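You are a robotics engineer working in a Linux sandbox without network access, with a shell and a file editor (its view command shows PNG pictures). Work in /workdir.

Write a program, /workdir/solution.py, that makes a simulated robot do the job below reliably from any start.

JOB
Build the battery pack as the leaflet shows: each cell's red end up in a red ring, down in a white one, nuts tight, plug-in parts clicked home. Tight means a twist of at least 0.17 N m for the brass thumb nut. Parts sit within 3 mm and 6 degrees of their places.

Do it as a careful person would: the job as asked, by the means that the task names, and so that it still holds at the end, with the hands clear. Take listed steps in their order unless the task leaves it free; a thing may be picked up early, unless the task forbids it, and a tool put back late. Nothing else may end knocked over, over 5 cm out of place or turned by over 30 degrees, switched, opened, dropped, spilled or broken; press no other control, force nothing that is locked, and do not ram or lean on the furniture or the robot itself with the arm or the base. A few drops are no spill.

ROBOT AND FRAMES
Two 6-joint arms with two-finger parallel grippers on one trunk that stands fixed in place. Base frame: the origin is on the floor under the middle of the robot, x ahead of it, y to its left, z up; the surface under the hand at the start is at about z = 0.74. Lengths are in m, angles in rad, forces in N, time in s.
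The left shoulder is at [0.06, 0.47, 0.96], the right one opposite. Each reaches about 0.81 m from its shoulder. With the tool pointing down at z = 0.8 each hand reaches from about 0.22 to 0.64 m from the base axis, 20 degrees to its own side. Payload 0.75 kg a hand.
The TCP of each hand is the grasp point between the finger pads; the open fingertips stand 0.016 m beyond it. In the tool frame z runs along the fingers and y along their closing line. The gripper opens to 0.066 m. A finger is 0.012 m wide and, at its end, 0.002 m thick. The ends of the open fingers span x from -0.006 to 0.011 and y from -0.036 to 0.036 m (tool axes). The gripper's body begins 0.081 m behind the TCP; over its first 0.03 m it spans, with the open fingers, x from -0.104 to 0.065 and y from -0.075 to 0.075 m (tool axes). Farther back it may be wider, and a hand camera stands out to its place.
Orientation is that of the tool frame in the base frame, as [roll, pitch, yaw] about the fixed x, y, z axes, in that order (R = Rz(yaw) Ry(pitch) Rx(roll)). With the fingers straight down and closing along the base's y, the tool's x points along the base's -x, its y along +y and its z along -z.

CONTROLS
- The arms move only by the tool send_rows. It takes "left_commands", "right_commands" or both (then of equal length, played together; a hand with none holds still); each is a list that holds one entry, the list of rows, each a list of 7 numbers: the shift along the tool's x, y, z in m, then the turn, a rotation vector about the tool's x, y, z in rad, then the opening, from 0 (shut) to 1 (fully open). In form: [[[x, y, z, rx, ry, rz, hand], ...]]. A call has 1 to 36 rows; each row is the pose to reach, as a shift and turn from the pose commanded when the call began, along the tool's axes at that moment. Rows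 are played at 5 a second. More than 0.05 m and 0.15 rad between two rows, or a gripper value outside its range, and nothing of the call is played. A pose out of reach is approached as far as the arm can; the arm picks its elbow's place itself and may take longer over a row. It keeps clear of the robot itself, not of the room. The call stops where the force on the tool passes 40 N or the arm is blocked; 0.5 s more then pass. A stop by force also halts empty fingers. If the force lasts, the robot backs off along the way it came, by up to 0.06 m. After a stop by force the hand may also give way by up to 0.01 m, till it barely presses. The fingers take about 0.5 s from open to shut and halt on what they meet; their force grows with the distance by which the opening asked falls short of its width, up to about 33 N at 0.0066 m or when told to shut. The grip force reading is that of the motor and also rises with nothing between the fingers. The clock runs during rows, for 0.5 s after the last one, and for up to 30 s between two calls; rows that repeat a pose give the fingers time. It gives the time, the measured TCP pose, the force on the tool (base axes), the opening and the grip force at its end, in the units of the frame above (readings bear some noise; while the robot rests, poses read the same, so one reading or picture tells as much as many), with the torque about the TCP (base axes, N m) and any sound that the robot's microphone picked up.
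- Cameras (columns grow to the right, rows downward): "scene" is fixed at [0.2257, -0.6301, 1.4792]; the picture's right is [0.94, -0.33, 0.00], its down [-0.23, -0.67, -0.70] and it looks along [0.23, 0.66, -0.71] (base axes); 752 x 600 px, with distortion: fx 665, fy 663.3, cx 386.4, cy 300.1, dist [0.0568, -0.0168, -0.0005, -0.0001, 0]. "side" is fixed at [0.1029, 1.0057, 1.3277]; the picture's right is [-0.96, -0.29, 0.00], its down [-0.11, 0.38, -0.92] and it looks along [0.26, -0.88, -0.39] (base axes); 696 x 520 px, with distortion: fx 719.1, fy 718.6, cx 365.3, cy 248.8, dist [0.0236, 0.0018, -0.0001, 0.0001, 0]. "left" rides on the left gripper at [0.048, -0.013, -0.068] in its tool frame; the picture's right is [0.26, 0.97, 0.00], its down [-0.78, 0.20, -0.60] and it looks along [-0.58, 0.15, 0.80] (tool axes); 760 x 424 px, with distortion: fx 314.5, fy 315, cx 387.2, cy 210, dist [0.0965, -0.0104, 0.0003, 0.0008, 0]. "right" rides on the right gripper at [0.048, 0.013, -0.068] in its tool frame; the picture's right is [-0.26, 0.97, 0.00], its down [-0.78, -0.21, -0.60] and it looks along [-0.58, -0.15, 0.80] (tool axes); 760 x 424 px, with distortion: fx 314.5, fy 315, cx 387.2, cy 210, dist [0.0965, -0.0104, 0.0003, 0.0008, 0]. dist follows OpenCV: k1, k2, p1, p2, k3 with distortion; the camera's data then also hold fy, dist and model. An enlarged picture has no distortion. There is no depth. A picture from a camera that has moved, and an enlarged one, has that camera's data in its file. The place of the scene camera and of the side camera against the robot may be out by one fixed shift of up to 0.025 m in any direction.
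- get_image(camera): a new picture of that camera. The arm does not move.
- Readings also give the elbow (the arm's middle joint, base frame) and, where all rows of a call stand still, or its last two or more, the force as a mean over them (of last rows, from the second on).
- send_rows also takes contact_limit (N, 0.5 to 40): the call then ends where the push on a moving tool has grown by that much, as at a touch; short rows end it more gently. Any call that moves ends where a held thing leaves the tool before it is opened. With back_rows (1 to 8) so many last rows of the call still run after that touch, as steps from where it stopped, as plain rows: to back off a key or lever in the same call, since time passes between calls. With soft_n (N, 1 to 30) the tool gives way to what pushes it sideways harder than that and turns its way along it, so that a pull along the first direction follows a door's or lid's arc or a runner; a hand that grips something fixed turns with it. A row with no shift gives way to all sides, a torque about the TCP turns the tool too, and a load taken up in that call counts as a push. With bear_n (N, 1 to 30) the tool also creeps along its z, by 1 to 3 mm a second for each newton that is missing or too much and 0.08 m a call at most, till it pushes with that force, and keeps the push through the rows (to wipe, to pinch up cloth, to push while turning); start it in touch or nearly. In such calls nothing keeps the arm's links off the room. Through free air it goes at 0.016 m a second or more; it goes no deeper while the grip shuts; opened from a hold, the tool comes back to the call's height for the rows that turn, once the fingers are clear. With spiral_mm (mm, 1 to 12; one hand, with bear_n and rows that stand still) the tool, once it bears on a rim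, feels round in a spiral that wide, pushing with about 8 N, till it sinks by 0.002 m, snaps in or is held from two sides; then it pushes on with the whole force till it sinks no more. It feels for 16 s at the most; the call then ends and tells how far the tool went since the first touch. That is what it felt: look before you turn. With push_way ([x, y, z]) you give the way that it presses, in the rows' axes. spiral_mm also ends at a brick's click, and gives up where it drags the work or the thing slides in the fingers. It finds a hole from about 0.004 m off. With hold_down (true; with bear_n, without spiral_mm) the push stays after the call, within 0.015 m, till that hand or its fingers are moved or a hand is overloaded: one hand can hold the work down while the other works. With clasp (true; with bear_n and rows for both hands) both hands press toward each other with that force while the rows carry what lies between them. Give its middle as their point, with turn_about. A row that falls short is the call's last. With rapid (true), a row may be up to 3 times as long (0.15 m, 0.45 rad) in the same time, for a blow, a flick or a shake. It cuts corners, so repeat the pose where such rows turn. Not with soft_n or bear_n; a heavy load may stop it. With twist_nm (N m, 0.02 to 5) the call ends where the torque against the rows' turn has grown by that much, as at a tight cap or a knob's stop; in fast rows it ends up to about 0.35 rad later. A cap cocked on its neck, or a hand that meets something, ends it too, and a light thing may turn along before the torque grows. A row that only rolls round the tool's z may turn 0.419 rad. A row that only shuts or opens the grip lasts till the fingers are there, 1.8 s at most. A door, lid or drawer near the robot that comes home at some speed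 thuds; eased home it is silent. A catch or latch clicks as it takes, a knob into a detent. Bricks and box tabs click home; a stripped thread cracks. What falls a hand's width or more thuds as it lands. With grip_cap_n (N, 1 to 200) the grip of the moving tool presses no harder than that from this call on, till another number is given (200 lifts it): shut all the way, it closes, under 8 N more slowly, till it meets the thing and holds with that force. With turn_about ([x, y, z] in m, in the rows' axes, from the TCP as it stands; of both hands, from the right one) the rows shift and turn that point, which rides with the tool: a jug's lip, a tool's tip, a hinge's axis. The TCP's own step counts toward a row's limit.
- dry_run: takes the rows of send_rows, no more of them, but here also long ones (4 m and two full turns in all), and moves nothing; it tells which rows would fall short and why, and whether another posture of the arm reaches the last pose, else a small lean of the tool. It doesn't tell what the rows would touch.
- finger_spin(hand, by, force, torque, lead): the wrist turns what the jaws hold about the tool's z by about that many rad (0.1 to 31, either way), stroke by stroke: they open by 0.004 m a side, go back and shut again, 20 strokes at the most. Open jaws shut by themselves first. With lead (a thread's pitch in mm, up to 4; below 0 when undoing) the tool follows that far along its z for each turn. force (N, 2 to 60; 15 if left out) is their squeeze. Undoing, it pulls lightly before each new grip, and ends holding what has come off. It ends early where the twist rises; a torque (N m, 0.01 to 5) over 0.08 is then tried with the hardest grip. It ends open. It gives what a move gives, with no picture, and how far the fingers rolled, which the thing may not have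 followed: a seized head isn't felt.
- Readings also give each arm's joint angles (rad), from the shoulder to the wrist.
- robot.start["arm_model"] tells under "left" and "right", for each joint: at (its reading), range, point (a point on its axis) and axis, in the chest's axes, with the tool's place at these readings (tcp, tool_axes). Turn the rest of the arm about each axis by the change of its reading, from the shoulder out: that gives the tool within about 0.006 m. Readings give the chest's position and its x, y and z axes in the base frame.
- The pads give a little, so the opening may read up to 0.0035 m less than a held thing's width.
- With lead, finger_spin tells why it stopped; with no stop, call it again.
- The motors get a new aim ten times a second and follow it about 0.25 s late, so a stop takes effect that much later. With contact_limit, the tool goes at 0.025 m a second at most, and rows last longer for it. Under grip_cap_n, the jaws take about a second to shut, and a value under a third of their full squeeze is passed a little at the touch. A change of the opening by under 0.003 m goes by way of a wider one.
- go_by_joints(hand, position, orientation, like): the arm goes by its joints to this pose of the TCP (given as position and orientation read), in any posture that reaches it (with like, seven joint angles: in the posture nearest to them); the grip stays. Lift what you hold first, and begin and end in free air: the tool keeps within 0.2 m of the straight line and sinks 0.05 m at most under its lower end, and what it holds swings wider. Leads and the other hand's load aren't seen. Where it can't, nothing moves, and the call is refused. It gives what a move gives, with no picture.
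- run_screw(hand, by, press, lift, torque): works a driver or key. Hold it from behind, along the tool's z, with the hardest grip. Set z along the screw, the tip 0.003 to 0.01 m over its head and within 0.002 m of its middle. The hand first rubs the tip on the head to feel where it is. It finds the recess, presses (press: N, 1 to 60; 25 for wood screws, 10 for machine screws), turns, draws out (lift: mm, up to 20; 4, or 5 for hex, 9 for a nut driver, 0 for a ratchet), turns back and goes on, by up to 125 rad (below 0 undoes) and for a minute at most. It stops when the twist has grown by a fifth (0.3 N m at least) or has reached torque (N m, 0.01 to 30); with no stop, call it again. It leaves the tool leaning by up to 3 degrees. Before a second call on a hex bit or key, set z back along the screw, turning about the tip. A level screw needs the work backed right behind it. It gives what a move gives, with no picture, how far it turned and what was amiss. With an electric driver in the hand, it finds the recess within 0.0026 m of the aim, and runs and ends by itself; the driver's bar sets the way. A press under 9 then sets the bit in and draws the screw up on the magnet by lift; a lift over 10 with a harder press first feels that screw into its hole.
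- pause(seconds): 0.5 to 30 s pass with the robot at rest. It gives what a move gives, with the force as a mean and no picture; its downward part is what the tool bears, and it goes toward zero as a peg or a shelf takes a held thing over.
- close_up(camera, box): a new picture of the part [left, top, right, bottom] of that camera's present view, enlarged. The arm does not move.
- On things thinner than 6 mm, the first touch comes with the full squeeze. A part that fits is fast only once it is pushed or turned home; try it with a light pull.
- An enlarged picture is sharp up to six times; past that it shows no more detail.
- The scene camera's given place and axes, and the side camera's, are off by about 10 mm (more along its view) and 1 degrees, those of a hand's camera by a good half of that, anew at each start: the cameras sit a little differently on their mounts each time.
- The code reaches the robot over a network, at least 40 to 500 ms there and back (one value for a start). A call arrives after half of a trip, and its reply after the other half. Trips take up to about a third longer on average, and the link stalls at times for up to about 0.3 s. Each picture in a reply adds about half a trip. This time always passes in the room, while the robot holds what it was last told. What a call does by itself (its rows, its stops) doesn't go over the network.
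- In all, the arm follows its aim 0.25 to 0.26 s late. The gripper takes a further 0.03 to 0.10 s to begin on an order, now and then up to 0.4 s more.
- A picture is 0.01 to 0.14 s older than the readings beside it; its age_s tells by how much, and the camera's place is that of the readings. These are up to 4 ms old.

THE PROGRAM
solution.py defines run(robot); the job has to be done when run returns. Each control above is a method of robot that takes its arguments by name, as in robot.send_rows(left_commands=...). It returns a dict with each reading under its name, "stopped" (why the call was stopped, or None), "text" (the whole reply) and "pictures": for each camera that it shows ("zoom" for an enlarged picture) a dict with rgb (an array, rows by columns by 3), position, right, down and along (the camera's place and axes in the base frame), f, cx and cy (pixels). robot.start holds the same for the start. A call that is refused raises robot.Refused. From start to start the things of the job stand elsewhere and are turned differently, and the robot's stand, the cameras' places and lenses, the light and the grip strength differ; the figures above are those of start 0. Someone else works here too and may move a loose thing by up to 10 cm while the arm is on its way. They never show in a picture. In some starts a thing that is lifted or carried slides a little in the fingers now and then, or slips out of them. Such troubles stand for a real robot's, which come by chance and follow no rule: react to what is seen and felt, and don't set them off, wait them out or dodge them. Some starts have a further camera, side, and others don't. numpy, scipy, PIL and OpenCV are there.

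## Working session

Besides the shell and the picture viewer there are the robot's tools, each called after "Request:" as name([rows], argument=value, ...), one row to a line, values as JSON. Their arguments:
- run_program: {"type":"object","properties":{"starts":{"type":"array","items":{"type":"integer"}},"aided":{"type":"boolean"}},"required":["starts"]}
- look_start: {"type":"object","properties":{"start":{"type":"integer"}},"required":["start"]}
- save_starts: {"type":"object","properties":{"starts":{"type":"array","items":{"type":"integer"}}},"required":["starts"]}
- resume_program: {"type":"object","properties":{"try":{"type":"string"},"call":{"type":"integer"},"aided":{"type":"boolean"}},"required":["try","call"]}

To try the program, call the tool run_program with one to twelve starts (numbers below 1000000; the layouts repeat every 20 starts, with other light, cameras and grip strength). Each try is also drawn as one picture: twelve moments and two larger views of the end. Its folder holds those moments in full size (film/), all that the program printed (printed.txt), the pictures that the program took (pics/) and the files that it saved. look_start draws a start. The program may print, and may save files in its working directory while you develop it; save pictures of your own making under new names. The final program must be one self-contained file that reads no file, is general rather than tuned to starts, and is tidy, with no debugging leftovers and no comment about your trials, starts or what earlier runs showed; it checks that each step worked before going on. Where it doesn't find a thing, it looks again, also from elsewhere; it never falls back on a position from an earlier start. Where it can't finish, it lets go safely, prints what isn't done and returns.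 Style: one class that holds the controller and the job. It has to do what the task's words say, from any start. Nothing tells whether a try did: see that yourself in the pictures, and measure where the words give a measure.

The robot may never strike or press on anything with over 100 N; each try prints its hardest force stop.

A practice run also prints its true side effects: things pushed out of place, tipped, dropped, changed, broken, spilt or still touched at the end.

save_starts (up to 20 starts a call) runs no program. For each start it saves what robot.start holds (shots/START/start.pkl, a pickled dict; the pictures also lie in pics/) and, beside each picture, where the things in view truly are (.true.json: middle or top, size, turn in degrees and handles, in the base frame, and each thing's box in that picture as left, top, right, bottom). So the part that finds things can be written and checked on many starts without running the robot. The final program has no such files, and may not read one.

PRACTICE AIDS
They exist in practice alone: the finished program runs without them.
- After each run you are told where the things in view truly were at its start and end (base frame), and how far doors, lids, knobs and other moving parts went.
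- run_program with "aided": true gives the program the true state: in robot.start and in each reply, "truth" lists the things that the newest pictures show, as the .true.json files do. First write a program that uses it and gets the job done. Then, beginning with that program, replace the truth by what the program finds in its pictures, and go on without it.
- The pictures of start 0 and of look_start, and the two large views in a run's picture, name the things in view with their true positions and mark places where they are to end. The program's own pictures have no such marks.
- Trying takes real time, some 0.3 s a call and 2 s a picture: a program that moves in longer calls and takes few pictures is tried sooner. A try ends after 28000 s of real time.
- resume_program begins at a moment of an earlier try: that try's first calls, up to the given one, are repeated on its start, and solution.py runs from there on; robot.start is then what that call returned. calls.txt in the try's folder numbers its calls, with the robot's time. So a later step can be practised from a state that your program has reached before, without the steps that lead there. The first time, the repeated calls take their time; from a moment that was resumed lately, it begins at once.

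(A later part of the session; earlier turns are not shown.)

Request:
run_program(starts=[20,21,22,23,25,26,27,28,29,30,31,32])

```text
start 20: the program ran to its end; ended at 2632 s after 1154 calls; force stops 0; side effects: none; picture: runs/032_start20/film.png
truly, at the start (base frame, m): teal lithium cell middle [0.375, 0.245, 0.757], turned 90.0 degrees; teal lithium cell middle [0.375, 0.195, 0.757], turned 90.0 degrees; teal lithium cell middle [0.375, 0.145, 0.757], turned 90.0 degrees; teal lithium cell middle [0.375, 0.095, 0.757], turned 90.0 degrees; teal lithium cell middle [0.475, 0.245, 0.757], turned 90.0 degrees; teal lithium cell middle [0.475, 0.195, 0.757], turned 90.0 degrees; teal lithium cell middle [0.475, 0.145, 0.757], turned 90.0 degrees; teal lithium cell middle [0.475, 0.095, 0.757], turned 90.0 degrees; cell spacer grid middle [0.365, -0.272, 0.769], turned -90.0 degrees; copper contact plate middle [0.585, 0.225, 0.756], turned -90.0 degrees; copper contact plate middle [0.585, 0.14, 0.756], turned -90.0 degrees; battery pack cover middle [0.46, -0.272, 0.767], turned -90.0 degrees; brass thumb nut middle [0.555, 0.078, 0.754], turned 90.0 degrees; brass thumb nut middle [0.61, 0.078, 0.754], turned 90.0 degrees; green temperature probe middle [0.57, -0.262, 0.772], turned -90.0 degrees; blue blade fuse middle [0.57, -0.21, 0.761], turned -90.0 degrees
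truly, at the end (base frame, m): teal lithium cell middle [0.486, -0.063, 0.791], turned 156.0 degrees; teal lithium cell middle [0.484, -0.029, 0.79], turned 139.0 degrees; teal lithium cell middle [0.483, -0.003, 0.791], turned -40.0 degrees; teal lithium cell middle [0.517, -0.001, 0.791], turned 140.0 degrees; teal lithium cell middle [0.488, -0.089, 0.79], turned -175.0 degrees; teal lithium cell middle [0.522, -0.087, 0.79], turned -42.0 degrees; teal lithium cell middle [0.52, -0.061, 0.791], turned 123.0 degrees; teal lithium cell middle [0.518, -0.027, 0.79], turned -42.0 degrees; cell spacer grid middle [0.503, -0.045, 0.821], turned 93.0 degrees; copper contact plate middle [0.505, -0.075, 0.831], turned 94.0 degrees; copper contact plate middle [0.501, -0.015, 0.831], turned -87.0 degrees; battery pack cover middle [0.502, -0.045, 0.846], turned -87.0 degrees; brass thumb nut middle [0.498, 0.027, 0.853], turned 131.0 degrees; brass thumb nut middle [0.506, -0.117, 0.852], turned 33.0 degrees; green temperature probe middle [0.57, -0.262, 0.772], turned -90.0 degrees; blue blade fuse middle [0.386, -0.241, 0.75], turned -120.0 degrees
Stopped because the fuse is not seen in the fingers. Not set in: fuse, probe

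start 21: the program ran to its end; ended at 1594 s after 801 calls; force stops 2, the hardest at 40 N; side effects: pack nut is still touched; pack lid is still touched; picture: runs/032_start21/film.png
truly, at the start (base frame, m): teal lithium cell middle [0.375, 0.245, 0.757], turned 90.0 degrees; teal lithium cell middle [0.375, 0.195, 0.757], turned 90.0 degrees; teal lithium cell middle [0.375, 0.145, 0.757], turned 90.0 degrees; teal lithium cell middle [0.375, 0.095, 0.757], turned 90.0 degrees; teal lithium cell middle [0.475, 0.245, 0.757], turned 90.0 degrees; teal lithium cell middle [0.475, 0.195, 0.757], turned 90.0 degrees; teal lithium cell middle [0.475, 0.145, 0.757], turned 90.0 degrees; teal lithium cell middle [0.475, 0.095, 0.757], turned 90.0 degrees; cell spacer grid middle [0.365, -0.272, 0.769], turned -90.0 degrees; copper contact plate middle [0.585, 0.225, 0.756], turned -90.0 degrees; copper contact plate middle [0.585, 0.14, 0.756], turned -90.0 degrees; battery pack cover middle [0.46, -0.272, 0.767], turned -90.0 degrees; brass thumb nut middle [0.555, 0.078, 0.754], turned 90.0 degrees; brass thumb nut middle [0.61, 0.078, 0.754], turned 90.0 degrees; green temperature probe middle [0.57, -0.262, 0.772], turned -90.0 degrees; blue blade fuse middle [0.57, -0.21, 0.761], turned -90.0 degrees
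truly, at the end (base frame, m): teal lithium cell middle [0.432, -0.028, 0.79], turned 66.0 degrees; teal lithium cell middle [0.464, -0.016, 0.79], turned 66.0 degrees; teal lithium cell middle [0.489, -0.008, 0.79], turned -114.0 degrees; teal lithium cell middle [0.5, -0.04, 0.791], turned 65.0 degrees; teal lithium cell middle [0.408, -0.036, 0.791], turned 113.0 degrees; teal lithium cell middle [0.419, -0.068, 0.791], turned -112.0 degrees; teal lithium cell middle [0.444, -0.06, 0.791], turned 65.0 degrees; teal lithium cell middle [0.476, -0.048, 0.791], turned -102.0 degrees; cell spacer grid middle [0.454, -0.038, 0.821], turned -161.0 degrees; copper contact plate middle [0.482, -0.028, 0.831], turned -160.0 degrees; copper contact plate middle [0.426, -0.048, 0.831], turned -161.0 degrees; battery pack cover middle [0.454, -0.038, 0.847], turned -160.0 degrees; brass thumb nut middle [0.522, -0.014, 0.852], turned -25.0 degrees; brass thumb nut middle [0.376, 0.013, 0.789], turned 29.0 degrees; green temperature probe middle [0.57, -0.262, 0.772], turned -90.0 degrees; blue blade fuse middle [0.57, -0.21, 0.761], turned -90.0 degrees
Stopped because the right hand was held up (stopped in row 3 (right hand): the force on the tool passed its limit at 40 N (the readings are from after the stop); the commanded pose is now the measured one). Not set in: nut, board, fuse, probe
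Refused: row 1 steps farther than a row can; nothing moved

start 22: the program ran to its end; ended at 1540 s after 773 calls; force stops 0; side effects: none; picture: runs/032_start22/film.png
truly, at the start (base frame, m): teal lithium cell middle [0.375, 0.245, 0.757], turned 90.0 degrees; teal lithium cell middle [0.375, 0.195, 0.757], turned 90.0 degrees; teal lithium cell middle [0.375, 0.145, 0.757], turned 90.0 degrees; teal lithium cell middle [0.375, 0.095, 0.757], turned 90.0 degrees; teal lithium cell middle [0.475, 0.245, 0.757], turned 90.0 degrees; teal lithium cell middle [0.475, 0.195, 0.757], turned 90.0 degrees; teal lithium cell middle [0.475, 0.145, 0.757], turned 90.0 degrees; teal lithium cell middle [0.475, 0.095, 0.757], turned 90.0 degrees; cell spacer grid middle [0.365, -0.272, 0.769], turned -90.0 degrees; copper contact plate middle [0.585, 0.225, 0.756], turned -90.0 degrees; copper contact plate middle [0.585, 0.14, 0.756], turned -90.0 degrees; battery pack cover middle [0.46, -0.272, 0.767], turned -90.0 degrees; brass thumb nut middle [0.555, 0.078, 0.754], turned 90.0 degrees; brass thumb nut middle [0.61, 0.078, 0.754], turned 90.0 degrees; green temperature probe middle [0.57, -0.262, 0.772], turned -90.0 degrees; blue blade fuse middle [0.57, -0.21, 0.761], turned -90.0 degrees
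truly, at the end (base frame, m): teal lithium cell middle [0.489, -0.063, 0.791], turned 139.0 degrees; teal lithium cell middle [0.486, -0.029, 0.791], turned 140.0 degrees; teal lithium cell middle [0.484, -0.003, 0.791], turned -37.0 degrees; teal lithium cell middle [0.518, 0.0, 0.791], turned 154.0 degrees; teal lithium cell middle [0.491, -0.089, 0.791], turned -177.0 degrees; teal lithium cell middle [0.525, -0.086, 0.791], turned -24.0 degrees; teal lithium cell middle [0.523, -0.06, 0.791], turned 140.0 degrees; teal lithium cell middle [0.52, -0.026, 0.791], turned -40.0 degrees; cell spacer grid middle [0.505, -0.045, 0.821], turned 95.0 degrees; copper contact plate middle [0.507, -0.075, 0.831], turned 96.0 degrees; copper contact plate middle [0.502, -0.015, 0.831], turned -85.0 degrees; battery pack cover middle [0.507, -0.043, 0.852], turned -83.0 degrees; brass thumb nut middle [0.498, 0.027, 0.852], turned -113.0 degrees; brass thumb nut middle [0.386, 0.002, 0.754], turned 43.0 degrees; green temperature probe middle [0.57, -0.261, 0.772], turned -90.0 degrees; blue blade fuse middle [0.57, -0.209, 0.761], turned -90.0 degrees
Stopped because the pack is not where it was. Not set in: nut, board, fuse, probe

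start 23: the program ran to its end; ended at 1877 s after 919 calls; force stops 1, the hardest at 40 N; side effects: none; picture: runs/032_start23/film.png
truly, at the start (base frame, m): teal lithium cell middle [0.375, 0.245, 0.757], turned 90.0 degrees; teal lithium cell middle [0.375, 0.195, 0.757], turned 90.0 degrees; teal lithium cell middle [0.375, 0.145, 0.757], turned 90.0 degrees; teal lithium cell middle [0.375, 0.095, 0.757], turned 90.0 degrees; teal lithium cell middle [0.475, 0.245, 0.757], turned 90.0 degrees; teal lithium cell middle [0.475, 0.195, 0.757], turned 90.0 degrees; teal lithium cell middle [0.475, 0.145, 0.757], turned 90.0 degrees; teal lithium cell middle [0.475, 0.095, 0.757], turned 90.0 degrees; cell spacer grid middle [0.365, -0.272, 0.769], turned -90.0 degrees; copper contact plate middle [0.585, 0.225, 0.756], turned -90.0 degrees; copper contact plate middle [0.585, 0.14, 0.756], turned -90.0 degrees; battery pack cover middle [0.46, -0.272, 0.767], turned -90.0 degrees; brass thumb nut middle [0.555, 0.078, 0.754], turned 90.0 degrees; brass thumb nut middle [0.61, 0.078, 0.754], turned 90.0 degrees; green temperature probe middle [0.57, -0.262, 0.772], turned -90.0 degrees; blue blade fuse middle [0.57, -0.21, 0.761], turned -90.0 degrees
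truly, at the end (base frame, m): teal lithium cell middle [0.481, -0.064, 0.791], turned 141.0 degrees; teal lithium cell middle [0.477, -0.031, 0.791], turned 140.0 degrees; teal lithium cell middle [0.473, -0.005, 0.791], turned -53.0 degrees; teal lithium cell middle [0.507, 0.0, 0.791], turned 143.0 degrees; teal lithium cell middle [0.485, -0.09, 0.791], turned -174.0 degrees; teal lithium cell middle [0.518, -0.085, 0.791], turned -36.0 degrees; teal lithium cell middle [0.515, -0.06, 0.791], turned 143.0 degrees; teal lithium cell middle [0.511, -0.026, 0.791], turned -24.0 degrees; cell spacer grid middle [0.496, -0.045, 0.821], turned -82.0 degrees; copper contact plate middle [0.492, -0.016, 0.831], turned -83.0 degrees; copper contact plate middle [0.5, -0.075, 0.831], turned 97.0 degrees; battery pack cover middle [0.497, -0.042, 0.854], turned -81.0 degrees; brass thumb nut middle [0.486, 0.026, 0.85], turned 65.0 degrees; brass thumb nut middle [0.61, 0.078, 0.754], turned 90.0 degrees; green temperature probe middle [0.57, -0.262, 0.772], turned -90.0 degrees; blue blade fuse middle [0.57, -0.21, 0.761], turned -90.0 degrees
Stopped because the pack is not found. Not set in: nut, board, fuse, probe

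start 25: the program ran to its end; ended at 1807 s after 797 calls; force stops 0; side effects: none; picture: runs/032_start25/film.png
truly, at the start (base frame, m): teal lithium cell middle [0.375, 0.245, 0.757], turned 90.0 degrees; teal lithium cell middle [0.375, 0.195, 0.757], turned 90.0 degrees; teal lithium cell middle [0.375, 0.145, 0.757], turned 90.0 degrees; teal lithium cell middle [0.375, 0.095, 0.757], turned 90.0 degrees; teal lithium cell middle [0.475, 0.245, 0.757], turned 90.0 degrees; teal lithium cell middle [0.475, 0.195, 0.757], turned 90.0 degrees; teal lithium cell middle [0.475, 0.145, 0.757], turned 90.0 degrees; teal lithium cell middle [0.475, 0.095, 0.757], turned 90.0 degrees; cell spacer grid middle [0.365, -0.272, 0.769], turned -90.0 degrees; copper contact plate middle [0.585, 0.225, 0.756], turned -90.0 degrees; copper contact plate middle [0.585, 0.14, 0.756], turned -90.0 degrees; battery pack cover middle [0.46, -0.272, 0.767], turned -90.0 degrees; brass thumb nut middle [0.555, 0.078, 0.754], turned 90.0 degrees; brass thumb nut middle [0.61, 0.078, 0.754], turned 90.0 degrees; green temperature probe middle [0.57, -0.262, 0.772], turned -90.0 degrees; blue blade fuse middle [0.57, -0.21, 0.761], turned -90.0 degrees
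truly, at the end (base frame, m): teal lithium cell middle [0.503, -0.062, 0.791], turned 127.0 degrees; teal lithium cell middle [0.508, -0.028, 0.791], turned 127.0 degrees; teal lithium cell middle [0.512, -0.003, 0.791], turned -55.0 degrees; teal lithium cell middle [0.546, -0.008, 0.791], turned 142.0 degrees; teal lithium cell middle [0.499, -0.088, 0.791], turned 170.0 degrees; teal lithium cell middle [0.533, -0.093, 0.791], turned -40.0 degrees; teal lithium cell middle [0.536, -0.067, 0.791], turned 127.0 degrees; teal lithium cell middle [0.542, -0.034, 0.791], turned -54.0 degrees; cell spacer grid middle [0.522, -0.048, 0.821], turned 81.0 degrees; copper contact plate middle [0.518, -0.077, 0.831], turned 81.0 degrees; copper contact plate middle [0.526, -0.019, 0.831], turned -99.0 degrees; battery pack cover middle [0.523, -0.045, 0.854], turned -99.0 degrees; brass thumb nut middle [0.533, 0.023, 0.853], turned 153.0 degrees; brass thumb nut middle [0.61, 0.078, 0.754], turned 90.0 degrees; green temperature probe middle [0.57, -0.262, 0.772], turned -90.0 degrees; blue blade fuse middle [0.57, -0.21, 0.761], turned -90.0 degrees
Stopped because the pack is not found. Not set in: nut, board, fuse, probe

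start 26: the program ran to its end; ended at 1868 s after 789 calls; force stops 0; side effects: none; picture: runs/032_start26/film.png
truly, at the start (base frame, m): teal lithium cell middle [0.375, 0.245, 0.757], turned 90.0 degrees; teal lithium cell middle [0.375, 0.195, 0.757], turned 90.0 degrees; teal lithium cell middle [0.375, 0.145, 0.757], turned 90.0 degrees; teal lithium cell middle [0.375, 0.095, 0.757], turned 90.0 degrees; teal lithium cell middle [0.475, 0.245, 0.757], turned 90.0 degrees; teal lithium cell middle [0.475, 0.195, 0.757], turned 90.0 degrees; teal lithium cell middle [0.475, 0.145, 0.757], turned 90.0 degrees; teal lithium cell middle [0.475, 0.095, 0.757], turned 90.0 degrees; cell spacer grid middle [0.365, -0.272, 0.769], turned -90.0 degrees; copper contact plate middle [0.585, 0.225, 0.756], turned -90.0 degrees; copper contact plate middle [0.585, 0.14, 0.756], turned -90.0 degrees; battery pack cover middle [0.46, -0.272, 0.767], turned -90.0 degrees; brass thumb nut middle [0.555, 0.078, 0.754], turned 90.0 degrees; brass thumb nut middle [0.61, 0.078, 0.754], turned 90.0 degrees; green temperature probe middle [0.57, -0.262, 0.772], turned -90.0 degrees; blue blade fuse middle [0.57, -0.21, 0.761], turned -90.0 degrees
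truly, at the end (base frame, m): teal lithium cell middle [0.494, -0.069, 0.791], turned 130.0 degrees; teal lithium cell middle [0.496, -0.036, 0.791], turned 132.0 degrees; teal lithium cell middle [0.497, -0.009, 0.791], turned -32.0 degrees; teal lithium cell middle [0.531, -0.011, 0.791], turned 148.0 degrees; teal lithium cell middle [0.492, -0.095, 0.791], turned 174.0 degrees; teal lithium cell middle [0.526, -0.097, 0.791], turned -50.0 degrees; teal lithium cell middle [0.527, -0.071, 0.791], turned 132.0 degrees; teal lithium cell middle [0.529, -0.038, 0.791], turned -49.0 degrees; cell spacer grid middle [0.511, -0.053, 0.821], turned 86.0 degrees; copper contact plate middle [0.51, -0.083, 0.831], turned -94.0 degrees; copper contact plate middle [0.513, -0.024, 0.831], turned -94.0 degrees; battery pack cover middle [0.513, -0.051, 0.854], turned -92.0 degrees; brass thumb nut middle [0.516, 0.019, 0.853], turned 132.0 degrees; brass thumb nut middle [0.61, 0.078, 0.754], turned 90.0 degrees; green temperature probe middle [0.57, -0.262, 0.772], turned -90.0 degrees; blue blade fuse middle [0.57, -0.21, 0.761], turned -90.0 degrees
Stopped because the pack is not found. Not set in: nut, board, fuse, probe

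start 27: the program ran to its end; ended at 1240 s after 601 calls; force stops 0; side effects: none; picture: runs/032_start27/film.png
truly, at the start (base frame, m): teal lithium cell middle [0.375, 0.245, 0.757], turned 90.0 degrees; teal lithium cell middle [0.375, 0.195, 0.757], turned 90.0 degrees; teal lithium cell middle [0.375, 0.145, 0.757], turned 90.0 degrees; teal lithium cell middle [0.375, 0.095, 0.757], turned 90.0 degrees; teal lithium cell middle [0.475, 0.245, 0.757], turned 90.0 degrees; teal lithium cell middle [0.475, 0.195, 0.757], turned 90.0 degrees; teal lithium cell middle [0.475, 0.145, 0.757], turned 90.0 degrees; teal lithium cell middle [0.475, 0.095, 0.757], turned 90.0 degrees; cell spacer grid middle [0.365, -0.272, 0.769], turned -90.0 degrees; copper contact plate middle [0.585, 0.225, 0.756], turned -90.0 degrees; copper contact plate middle [0.585, 0.14, 0.756], turned -90.0 degrees; battery pack cover middle [0.46, -0.272, 0.767], turned -90.0 degrees; brass thumb nut middle [0.555, 0.078, 0.754], turned 90.0 degrees; brass thumb nut middle [0.61, 0.078, 0.754], turned 90.0 degrees; green temperature probe middle [0.57, -0.262, 0.772], turned -90.0 degrees; blue blade fuse middle [0.57, -0.21, 0.761], turned -90.0 degrees
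truly, at the end (base frame, m): teal lithium cell middle [0.488, -0.068, 0.791], turned 136.0 degrees; teal lithium cell middle [0.488, -0.034, 0.791], turned 136.0 degrees; teal lithium cell middle [0.488, -0.008, 0.791], turned -62.0 degrees; teal lithium cell middle [0.522, -0.008, 0.791], turned 135.0 degrees; teal lithium cell middle [0.488, -0.094, 0.791], turned 180.0 degrees; teal lithium cell middle [0.522, -0.094, 0.791], turned -45.0 degrees; teal lithium cell middle [0.522, -0.068, 0.791], turned 135.0 degrees; teal lithium cell middle [0.522, -0.034, 0.791], turned -47.0 degrees; cell spacer grid middle [0.505, -0.051, 0.821], turned -90.0 degrees; copper contact plate middle [0.506, -0.022, 0.831], turned -90.0 degrees; copper contact plate middle [0.505, -0.081, 0.831], turned -92.0 degrees; battery pack cover middle [0.505, -0.051, 0.847], turned -90.0 degrees; brass thumb nut middle [0.555, 0.078, 0.754], turned 90.0 degrees; brass thumb nut middle [0.61, 0.078, 0.754], turned 90.0 degrees; green temperature probe middle [0.57, -0.262, 0.772], turned -90.0 degrees; blue blade fuse middle [0.57, -0.21, 0.761], turned -90.0 degrees
Stopped because the nut is not where it was. Not set in: nut, nut, board, fuse, probe

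start 28: the program ran to its end; ended at 2085 s after 948 calls; force stops 0; side effects: none; picture: runs/032_start28/film.png
truly, at the start (base frame, m): teal lithium cell middle [0.375, 0.245, 0.757], turned 90.0 degrees; teal lithium cell middle [0.375, 0.195, 0.757], turned 90.0 degrees; teal lithium cell middle [0.375, 0.145, 0.757], turned 90.0 degrees; teal lithium cell middle [0.375, 0.095, 0.757], turned 90.0 degrees; teal lithium cell middle [0.475, 0.245, 0.757], turned 90.0 degrees; teal lithium cell middle [0.475, 0.195, 0.757], turned 90.0 degrees; teal lithium cell middle [0.475, 0.145, 0.757], turned 90.0 degrees; teal lithium cell middle [0.475, 0.095, 0.757], turned 90.0 degrees; cell spacer grid middle [0.365, -0.272, 0.769], turned -90.0 degrees; copper contact plate middle [0.585, 0.225, 0.756], turned -90.0 degrees; copper contact plate middle [0.585, 0.14, 0.756], turned -90.0 degrees; battery pack cover middle [0.46, -0.272, 0.767], turned -90.0 degrees; brass thumb nut middle [0.555, 0.078, 0.754], turned 90.0 degrees; brass thumb nut middle [0.61, 0.078, 0.754], turned 90.0 degrees; green temperature probe middle [0.57, -0.262, 0.772], turned -90.0 degrees; blue blade fuse middle [0.57, -0.21, 0.761], turned -90.0 degrees
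truly, at the end (base frame, m): teal lithium cell middle [0.485, -0.055, 0.791], turned 141.0 degrees; teal lithium cell middle [0.48, -0.022, 0.791], turned 139.0 degrees; teal lithium cell middle [0.476, 0.004, 0.791], turned -38.0 degrees; teal lithium cell middle [0.51, 0.009, 0.791], turned 156.0 degrees; teal lithium cell middle [0.489, -0.081, 0.791], turned -174.0 degrees; teal lithium cell middle [0.522, -0.076, 0.791], turned -38.0 degrees; teal lithium cell middle [0.519, -0.05, 0.791], turned 141.0 degrees; teal lithium cell middle [0.513, -0.017, 0.791], turned -38.0 degrees; cell spacer grid middle [0.499, -0.036, 0.821], turned 99.0 degrees; copper contact plate middle [0.504, -0.065, 0.831], turned 98.0 degrees; copper contact plate middle [0.494, -0.006, 0.831], turned -82.0 degrees; battery pack cover middle [0.5, -0.033, 0.854], turned -80.0 degrees; brass thumb nut middle [0.488, 0.035, 0.851], turned 49.0 degrees; brass thumb nut middle [0.61, 0.078, 0.754], turned 90.0 degrees; green temperature probe middle [0.57, -0.262, 0.772], turned -90.0 degrees; blue blade fuse middle [0.57, -0.21, 0.761], turned -90.0 degrees
Stopped because the pack is not where it was. Not set in: nut, board, fuse, probe

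start 29: the program ran to its end; ended at 1194 s after 693 calls; force stops 0; side effects: none; picture: runs/032_start29/film.png
truly, at the start (base frame, m): teal lithium cell middle [0.375, 0.245, 0.757], turned 90.0 degrees; teal lithium cell middle [0.375, 0.195, 0.757], turned 90.0 degrees; teal lithium cell middle [0.375, 0.145, 0.757], turned 90.0 degrees; teal lithium cell middle [0.375, 0.095, 0.757], turned 90.0 degrees; teal lithium cell middle [0.475, 0.245, 0.757], turned 90.0 degrees; teal lithium cell middle [0.475, 0.195, 0.757], turned 90.0 degrees; teal lithium cell middle [0.475, 0.145, 0.757], turned 90.0 degrees; teal lithium cell middle [0.475, 0.095, 0.757], turned 90.0 degrees; cell spacer grid middle [0.365, -0.272, 0.769], turned -90.0 degrees; copper contact plate middle [0.585, 0.225, 0.756], turned -90.0 degrees; copper contact plate middle [0.585, 0.14, 0.756], turned -90.0 degrees; battery pack cover middle [0.46, -0.272, 0.767], turned -90.0 degrees; brass thumb nut middle [0.555, 0.078, 0.754], turned 90.0 degrees; brass thumb nut middle [0.61, 0.078, 0.754], turned 90.0 degrees; green temperature probe middle [0.57, -0.262, 0.772], turned -90.0 degrees; blue blade fuse middle [0.57, -0.21, 0.761], turned -90.0 degrees
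truly, at the end (base frame, m): teal lithium cell middle [0.489, -0.065, 0.791], turned 135.0 degrees; teal lithium cell middle [0.49, -0.031, 0.791], turned 134.0 degrees; teal lithium cell middle [0.49, -0.005, 0.791], turned -45.0 degrees; teal lithium cell middle [0.523, -0.005, 0.791], turned 136.0 degrees; teal lithium cell middle [0.489, -0.091, 0.791], turned 178.0 degrees; teal lithium cell middle [0.523, -0.091, 0.791], turned -47.0 degrees; teal lithium cell middle [0.523, -0.065, 0.791], turned 135.0 degrees; teal lithium cell middle [0.524, -0.031, 0.791], turned -44.0 degrees; cell spacer grid middle [0.506, -0.048, 0.821], turned 90.0 degrees; copper contact plate middle [0.506, -0.077, 0.831], turned 90.0 degrees; copper contact plate middle [0.507, -0.018, 0.831], turned -91.0 degrees; battery pack cover middle [0.363, -0.326, 0.766], turned -97.0 degrees; brass thumb nut middle [0.555, 0.078, 0.754], turned 90.0 degrees; brass thumb nut middle [0.61, 0.078, 0.754], turned 90.0 degrees; green temperature probe middle [0.57, -0.262, 0.772], turned -90.0 degrees; blue blade fuse middle [0.57, -0.21, 0.761], turned -90.0 degrees
Stopped because the cover is out of reach. Not set in: cover, nut, nut, board, fuse, probe

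start 30: the program ran to its end; ended at 534 s after 235 calls; force stops 0; side effects: none; picture: runs/032_start30/film.png
truly, at the start (base frame, m): teal lithium cell middle [0.375, 0.245, 0.757], turned 90.0 degrees; teal lithium cell middle [0.375, 0.195, 0.757], turned 90.0 degrees; teal lithium cell middle [0.375, 0.145, 0.757], turned 90.0 degrees; teal lithium cell middle [0.375, 0.095, 0.757], turned 90.0 degrees; teal lithium cell middle [0.475, 0.245, 0.757], turned 90.0 degrees; teal lithium cell middle [0.475, 0.195, 0.757], turned 90.0 degrees; teal lithium cell middle [0.475, 0.145, 0.757], turned 90.0 degrees; teal lithium cell middle [0.475, 0.095, 0.757], turned 90.0 degrees; cell spacer grid middle [0.365, -0.272, 0.769], turned -90.0 degrees; copper contact plate middle [0.585, 0.225, 0.756], turned -90.0 degrees; copper contact plate middle [0.585, 0.14, 0.756], turned -90.0 degrees; battery pack cover middle [0.46, -0.272, 0.767], turned -90.0 degrees; brass thumb nut middle [0.555, 0.078, 0.754], turned 90.0 degrees; brass thumb nut middle [0.61, 0.078, 0.754], turned 90.0 degrees; green temperature probe middle [0.57, -0.262, 0.772], turned -90.0 degrees; blue blade fuse middle [0.57, -0.21, 0.761], turned -90.0 degrees
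truly, at the end (base frame, m): teal lithium cell middle [0.375, 0.245, 0.757], turned 90.0 degrees; teal lithium cell middle [0.375, 0.195, 0.757], turned 90.0 degrees; teal lithium cell middle [0.488, -0.007, 0.791], turned -45.0 degrees; teal lithium cell middle [0.522, -0.007, 0.791], turned 136.0 degrees; teal lithium cell middle [0.475, 0.245, 0.757], turned 90.0 degrees; teal lithium cell middle [0.475, 0.195, 0.757], turned 90.0 degrees; teal lithium cell middle [0.39, -0.02, 0.757], turned 178.0 degrees; teal lithium cell middle [0.522, -0.033, 0.791], turned -44.0 degrees; cell spacer grid middle [0.365, -0.272, 0.769], turned -90.0 degrees; copper contact plate middle [0.585, 0.225, 0.756], turned -90.0 degrees; copper contact plate middle [0.585, 0.14, 0.756], turned -90.0 degrees; battery pack cover middle [0.46, -0.272, 0.767], turned -90.0 degrees; brass thumb nut middle [0.555, 0.078, 0.754], turned 90.0 degrees; brass thumb nut middle [0.61, 0.078, 0.754], turned 90.0 degrees; green temperature probe middle [0.57, -0.262, 0.772], turned -90.0 degrees; blue blade fuse middle [0.57, -0.21, 0.761], turned -90.0 degrees
Stopped because the cell is not seen in the left hand. Not set in: cell, cell, cell, cell, cell, grid, plate, plate, cover, nut, nut, board, fuse, probe

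start 31: the program ran to its end; ended at 1668 s after 772 calls; force stops 0; side effects: none; picture: runs/032_start31/film.png
truly, at the start (base frame, m): teal lithium cell middle [0.375, 0.245, 0.757], turned 90.0 degrees; teal lithium cell middle [0.375, 0.195, 0.757], turned 90.0 degrees; teal lithium cell middle [0.375, 0.145, 0.757], turned 90.0 degrees; teal lithium cell middle [0.375, 0.095, 0.757], turned 90.0 degrees; teal lithium cell middle [0.475, 0.245, 0.757], turned 90.0 degrees; teal lithium cell middle [0.475, 0.195, 0.757], turned 90.0 degrees; teal lithium cell middle [0.475, 0.145, 0.757], turned 90.0 degrees; teal lithium cell middle [0.475, 0.095, 0.757], turned 90.0 degrees; cell spacer grid middle [0.365, -0.272, 0.769], turned -90.0 degrees; copper contact plate middle [0.585, 0.225, 0.756], turned -90.0 degrees; copper contact plate middle [0.585, 0.14, 0.756], turned -90.0 degrees; battery pack cover middle [0.46, -0.272, 0.767], turned -90.0 degrees; brass thumb nut middle [0.555, 0.078, 0.754], turned 90.0 degrees; brass thumb nut middle [0.61, 0.078, 0.754], turned 90.0 degrees; green temperature probe middle [0.57, -0.262, 0.772], turned -90.0 degrees; blue blade fuse middle [0.57, -0.21, 0.761], turned -90.0 degrees
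truly, at the end (base frame, m): teal lithium cell middle [0.481, -0.06, 0.791], turned 144.0 degrees; teal lithium cell middle [0.476, -0.027, 0.791], turned 143.0 degrees; teal lithium cell middle [0.471, -0.001, 0.791], turned -36.0 degrees; teal lithium cell middle [0.505, 0.004, 0.791], turned 143.0 degrees; teal lithium cell middle [0.485, -0.086, 0.791], turned -170.0 degrees; teal lithium cell middle [0.518, -0.08, 0.791], turned -35.0 degrees; teal lithium cell middle [0.514, -0.055, 0.791], turned 142.0 degrees; teal lithium cell middle [0.509, -0.022, 0.791], turned -36.0 degrees; cell spacer grid middle [0.495, -0.041, 0.821], turned -81.0 degrees; copper contact plate middle [0.49, -0.011, 0.831], turned -82.0 degrees; copper contact plate middle [0.499, -0.07, 0.831], turned -81.0 degrees; battery pack cover middle [0.495, -0.04, 0.851], turned -81.0 degrees; brass thumb nut middle [0.484, 0.03, 0.853], turned 130.0 degrees; brass thumb nut middle [0.61, 0.079, 0.754], turned 90.0 degrees; green temperature probe middle [0.57, -0.261, 0.772], turned -90.0 degrees; blue blade fuse middle [0.57, -0.209, 0.761], turned -90.0 degrees
Stopped because the pack is not where it was. Not set in: nut, board, fuse, probe

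start 32: the program ran to its end; ended at 1720 s after 773 calls; force stops 0; side effects: none; picture: runs/032_start32/film.png
truly, at the start (base frame, m): teal lithium cell middle [0.375, 0.245, 0.757], turned 90.0 degrees; teal lithium cell middle [0.375, 0.195, 0.757], turned 90.0 degrees; teal lithium cell middle [0.375, 0.145, 0.757], turned 90.0 degrees; teal lithium cell middle [0.375, 0.095, 0.757], turned 90.0 degrees; teal lithium cell middle [0.475, 0.245, 0.757], turned 90.0 degrees; teal lithium cell middle [0.475, 0.195, 0.757], turned 90.0 degrees; teal lithium cell middle [0.475, 0.145, 0.757], turned 90.0 degrees; teal lithium cell middle [0.475, 0.095, 0.757], turned 90.0 degrees; cell spacer grid middle [0.365, -0.272, 0.769], turned -90.0 degrees; copper contact plate middle [0.585, 0.225, 0.756], turned -90.0 degrees; copper contact plate middle [0.585, 0.14, 0.756], turned -90.0 degrees; battery pack cover middle [0.46, -0.272, 0.767], turned -90.0 degrees; brass thumb nut middle [0.555, 0.078, 0.754], turned 90.0 degrees; brass thumb nut middle [0.61, 0.078, 0.754], turned 90.0 degrees; green temperature probe middle [0.57, -0.262, 0.772], turned -90.0 degrees; blue blade fuse middle [0.57, -0.21, 0.761], turned -90.0 degrees
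truly, at the end (base frame, m): teal lithium cell middle [0.484, -0.088, 0.791], turned 144.0 degrees; teal lithium cell middle [0.478, -0.055, 0.791], turned 161.0 degrees; teal lithium cell middle [0.473, -0.029, 0.791], turned -35.0 degrees; teal lithium cell middle [0.507, -0.023, 0.791], turned 146.0 degrees; teal lithium cell middle [0.489, -0.114, 0.791], turned -172.0 degrees; teal lithium cell middle [0.522, -0.108, 0.791], turned -20.0 degrees; teal lithium cell middle [0.517, -0.082, 0.791], turned 160.0 degrees; teal lithium cell middle [0.512, -0.049, 0.791], turned -18.0 degrees; cell spacer grid middle [0.498, -0.069, 0.821], turned 100.0 degrees; copper contact plate middle [0.503, -0.098, 0.831], turned -80.0 degrees; copper contact plate middle [0.492, -0.04, 0.831], turned -80.0 degrees; battery pack cover middle [0.498, -0.068, 0.847], turned -80.0 degrees; brass thumb nut middle [0.485, 0.003, 0.853], turned 150.0 degrees; brass thumb nut middle [0.51, -0.139, 0.858], turned 64.0 degrees; green temperature probe middle [0.57, -0.261, 0.772], turned -90.0 degrees; blue blade fuse middle [0.57, -0.21, 0.761], turned -90.0 degrees
Stopped because the nut is not seen on its stud. Not set in: board, fuse, probe
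```

```bash
cd /workdir; ls -d runs/03[2-9]* runs/04* 2>/dev/null; for d in runs/032_*; do echo "== $d $(grep 'CHECKPOINT end' $d/log.txt | cut -d' ' -f5-)"; grep 'TROUBLE\|NOT TIGHT\|heard' $d/log.txt | cut -c1-130 | awk '{k=$0; sub(/^[0-9]+ t[0-9]+ /,"",k); if(k!=p) print; p=k}' | head -12; done
```

```text
runs/032_start20
runs/032_start21
runs/032_start22
runs/032_start23
runs/032_start25
runs/032_start26
runs/032_start27
runs/032_start28
runs/032_start29
runs/032_start30
runs/032_start31
runs/032_start32
== runs/032_start20 time 2631.5 real 4394 cpu 267
312 t670 TROUBLE the cell slipped from the fingers
443 t939 TROUBLE the plate slipped from the fingers
770 t1717 TROUBLE the nut slipped from the fingers
990 t2278 REPLY send_rows None | ['heard: snap']
1063 t2407 TROUBLE the fuse is not seen in the fingers
1154 t2632 REPLY send_rows None | ['heard: thud']
== runs/032_start21 time 1593.5 real 2693 cpu 184
497 t932 TROUBLE the pack is not where it was
760 t1498 TROUBLE the right hand was held up (stopped in row 3 (right hand): the force on the tool passed its limit at 40 N (the r
784 t1567 TROUBLE the pack is not where it was
786 t1571 TROUBLE the right hand was held up (stopped in row 3 (right hand): the force on the tool passed its limit at 40 N (the r
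792 t1586 TROUBLE row 1 steps farther than a row can; nothing moved
== runs/032_start22 time 1540.4 real 2551 cpu 207
724 t1376 TROUBLE the pack is not where it was
== runs/032_start23 time 1876.8 real 3058 cpu 272
59 t114 TROUBLE the cell is not seen in the left hand
443 t814 TROUBLE the plate slipped from the fingers
476 t874 TROUBLE the plate is not where it was
581 t1062 TROUBLE the right hand was held up (stopped in row 5 (right hand): the force on the tool passed its limit at 40 N (the r
621 t1144 TROUBLE the nut slipped from the fingers
860 t1663 TROUBLE the pack is not where it was
916 t1864 TROUBLE the pack is not found
== runs/032_start25 time 1806.9 real 2849 cpu 328
73 t143 TROUBLE the cell is not seen in the left hand
718 t1417 TROUBLE the pack is not where it was
737 t1501 TROUBLE the pack is not found
== runs/032_start26 time 1867.9 real 2787 cpu 324
449 t911 TROUBLE the plate is not where it was
710 t1474 TROUBLE the pack is not where it was
729 t1561 TROUBLE the pack is not found
== runs/032_start27 time 1240.1 real 1733 cpu 171
475 t918 TROUBLE the pack is not where it was
485 t947 TROUBLE the plate is not seen in the fingers
541 t1082 TROUBLE the pack is not where it was
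566 t1140 TROUBLE the nut is not where it was
== runs/032_start28 time 2085.2 real 3162 cpu 231
561 t1144 TROUBLE the cover does not go in
877 t1844 TROUBLE the pack is not where it was
== runs/032_start29 time 1194.0 real 1732 cpu 126
278 t495 TROUBLE the cell slipped from the fingers
594 t1017 TROUBLE the cover does not go in
674 t1141 TROUBLE the cover slipped from the fingers
685 t1163 TROUBLE the cover is out of reach
== runs/032_start30 time 533.7 real 721 cpu 44
189 t403 TROUBLE the cell is not seen in the left hand
== runs/032_start31 time 1667.7 real 2627 cpu 308
672 t1275 TROUBLE the pack is not where it was
== runs/032_start32 time 1719.6 real 2622 cpu 190
471 t968 TROUBLE the pack is not where it was
746 t1615 TROUBLE the nut is not seen on its stud
```

```bash
cd /workdir; wc -l src/*; ls runs | tail -20; cat tools/devrun.py
```

```text
   88 src/p1_geom.py
  171 src/p2_models.py
  257 src/p3_vision.py
   98 src/p4_arm.py
  163 src/p5_find.py
  406 src/p6_control.py
  332 src/p7_work.py
   89 src/p8_fasten.py
   78 src/p9_job.py
 1682 total
024_start4
025_start4
026_start4
027_start4
028_start4
029_start4
030_start4
031_start4
032_start20
032_start21
032_start22
032_start23
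032_start25
032_start26
032_start27
032_start28
032_start29
032_start30
032_start31
032_start32
# development harness: logs calls, saves views and checkpoints
import pickle,json,glob,sys,time,os,traceback,shutil
os.makedirs('src',exist_ok=True)
for f in sorted(glob.glob('/workdir/src/p[0-9]*.py')): shutil.copy(f,'src/')
SRC=''.join(open(f).read()+'\n' for f in sorted(glob.glob('src/p[0-9]*.py')))
open('all.py','w').write(SRC)
exec(compile(SRC,'all.py','exec'))
np.set_printoptions(precision=1,suppress=True,linewidth=200)
cv2.setNumThreads(1)
U6=np.r_[[MM]*3,[DEG]*3]
def kind_of(b): return getattr(b,'kind',None) or min(STANDS,key=lambda k:abs(STANDS[k].radius-b.model.radius))+' stand'
FITS=[]; align0=align
def align(view,bodies,others,pivot,spread,doubt=None):
    r=align0(view,bodies,others,pivot,spread,doubt)
    pack=lambda bs:[(kind_of(b),b.pose,getattr(b,'paints',None) or ['white']*8) for b in bs]
    FITS.append(dict(view=view.name,pose=view.pose,bodies=pack(bodies),others=pack(others),pivot=pivot,spread=spread,doubt=doubt,result=vars(r).copy(),why=sys._getframe(2).f_code.co_name))
    return r
shifted0=shifted
def shifted(bodies,change): return [Record(**{**vars(b),'pose':change@b.pose}) for b in bodies]
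class Dev(PackBuilder):
    def __init__(s,robot,resume=None):
        s.clicks=0; s.seen=set(); s.n=0; s.t=0; s.nv=0; s.logf=open('log.txt','w'); s.trace=[]; s.t0=time.time()
        if resume is None: super().__init__(robot)
        else:
            now=robot.start.get('time') or robot.pause(seconds=.5)['time']
            f=sorted(glob.glob(resume),key=lambda g:abs(pickle.load(open(g,'rb'))['t']-now))
            s.__dict__.update(pickle.load(open(f[0],'rb'))); s.robot=robot; s.reply=robot.start; s.take_readings(robot.start)
            for p in s.parts: p.model=MODELS[p.kind]
            s.holder.model=holder_model(s.holder.paints)
            for st,(k,sp) in zip(s.seats[8:],SEATS): st.kind=k; st.local=frame(MM*np.array(sp))
            for st in s.seats: st.height=getattr(st,'height',0)
            s.note('resumed',f[0])
    def note(s,*a):
        print('%d t%.0f'%(s.n,s.t),*[round(float(x),2) if isinstance(x,(float,np.floating)) else x for x in a],file=s.logf,flush=True)
    def call(s,control,**k):
        r=super().call(control,**k); s.n+=1; s.t=r.get('time',s.t); s.reply=r if 'left_force' in r else getattr(s,'reply',None)
        x=[l for l in r['text'].split('\n') if l.strip() and not l.startswith(('left_','right_','chest','time')) and 'joints allow' not in l]
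        if control not in('get_image','close_up') and (r.get('stopped') or tuple(x) not in s.seen or 'heard' in r['text']): s.note('REPLY',control,r.get('stopped'),'|',x); s.seen.add(tuple(x))
        if 'truth' in r: s.truth=r['truth']
        return r
    def drive(s,arm,path,free=True,**k):
        a0=arm.angles; sag=arm.sag.copy(); fr=arm.ways.copy()
        r=super().drive(arm,path,free,**k)
        s.trace.append(dict(n=s.n,side=arm.side,start=a0,path=np.array(path),end=arm.angles,sent=arm.sent,sag=sag,fr=fr,free=free,miss=offset(arm.pose,hand_pose(arm.chain,arm.errors,path[-1])),F=r[arm.side+'_force'],M=r[arm.side+'_ft_torque']))
        return r
    def look(s,arm,points=None,margin=10*MM):
        v=super().look(arm,points,margin); bodies=(); v.name='v%04d'%s.n
        pickle.dump(dict(png=cv2.imencode('.jpg',v.rgb[:,:,::-1],[1,97])[1],usable=cv2.imencode('.png',v.usable)[1],focal=v.focal,centre=v.centre,pose=v.pose,side=arm.side,hand=arm.pose,width=arm.width,mat=arm.mat,level=s.level,angles=arm.angles,
            bodies=[(kind_of(b),b.pose,any(b is c for c in bodies),getattr(b,'paints',None)) for b in s.bodies()]),open(v.name+'.pkl','wb'))
        return v
    def checkpoint(s,name):
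        d={k:v for k,v in s.__dict__.items() if k not in('robot','logf','trace','reply','t0')}
        pickle.dump(d,open('cp_%s.pkl'%name,'wb')); s.note('CHECKPOINT',name,'time',s.t,'real %.0f cpu %.0f'%(time.time()-s.t0,time.process_time()))
    def finish(s):
        pickle.dump(s.trace,open('trace.pkl','wb')); pickle.dump(FITS,open('fits.pkl','wb')); s.checkpoint('end')
def dev(robot,body,resume=None):
    d=Dev(robot,resume)
    try: body(d)
    except Exception:
        d.note(traceback.format_exc()); print(traceback.format_exc().splitlines()[-1])
    d.finish()
```

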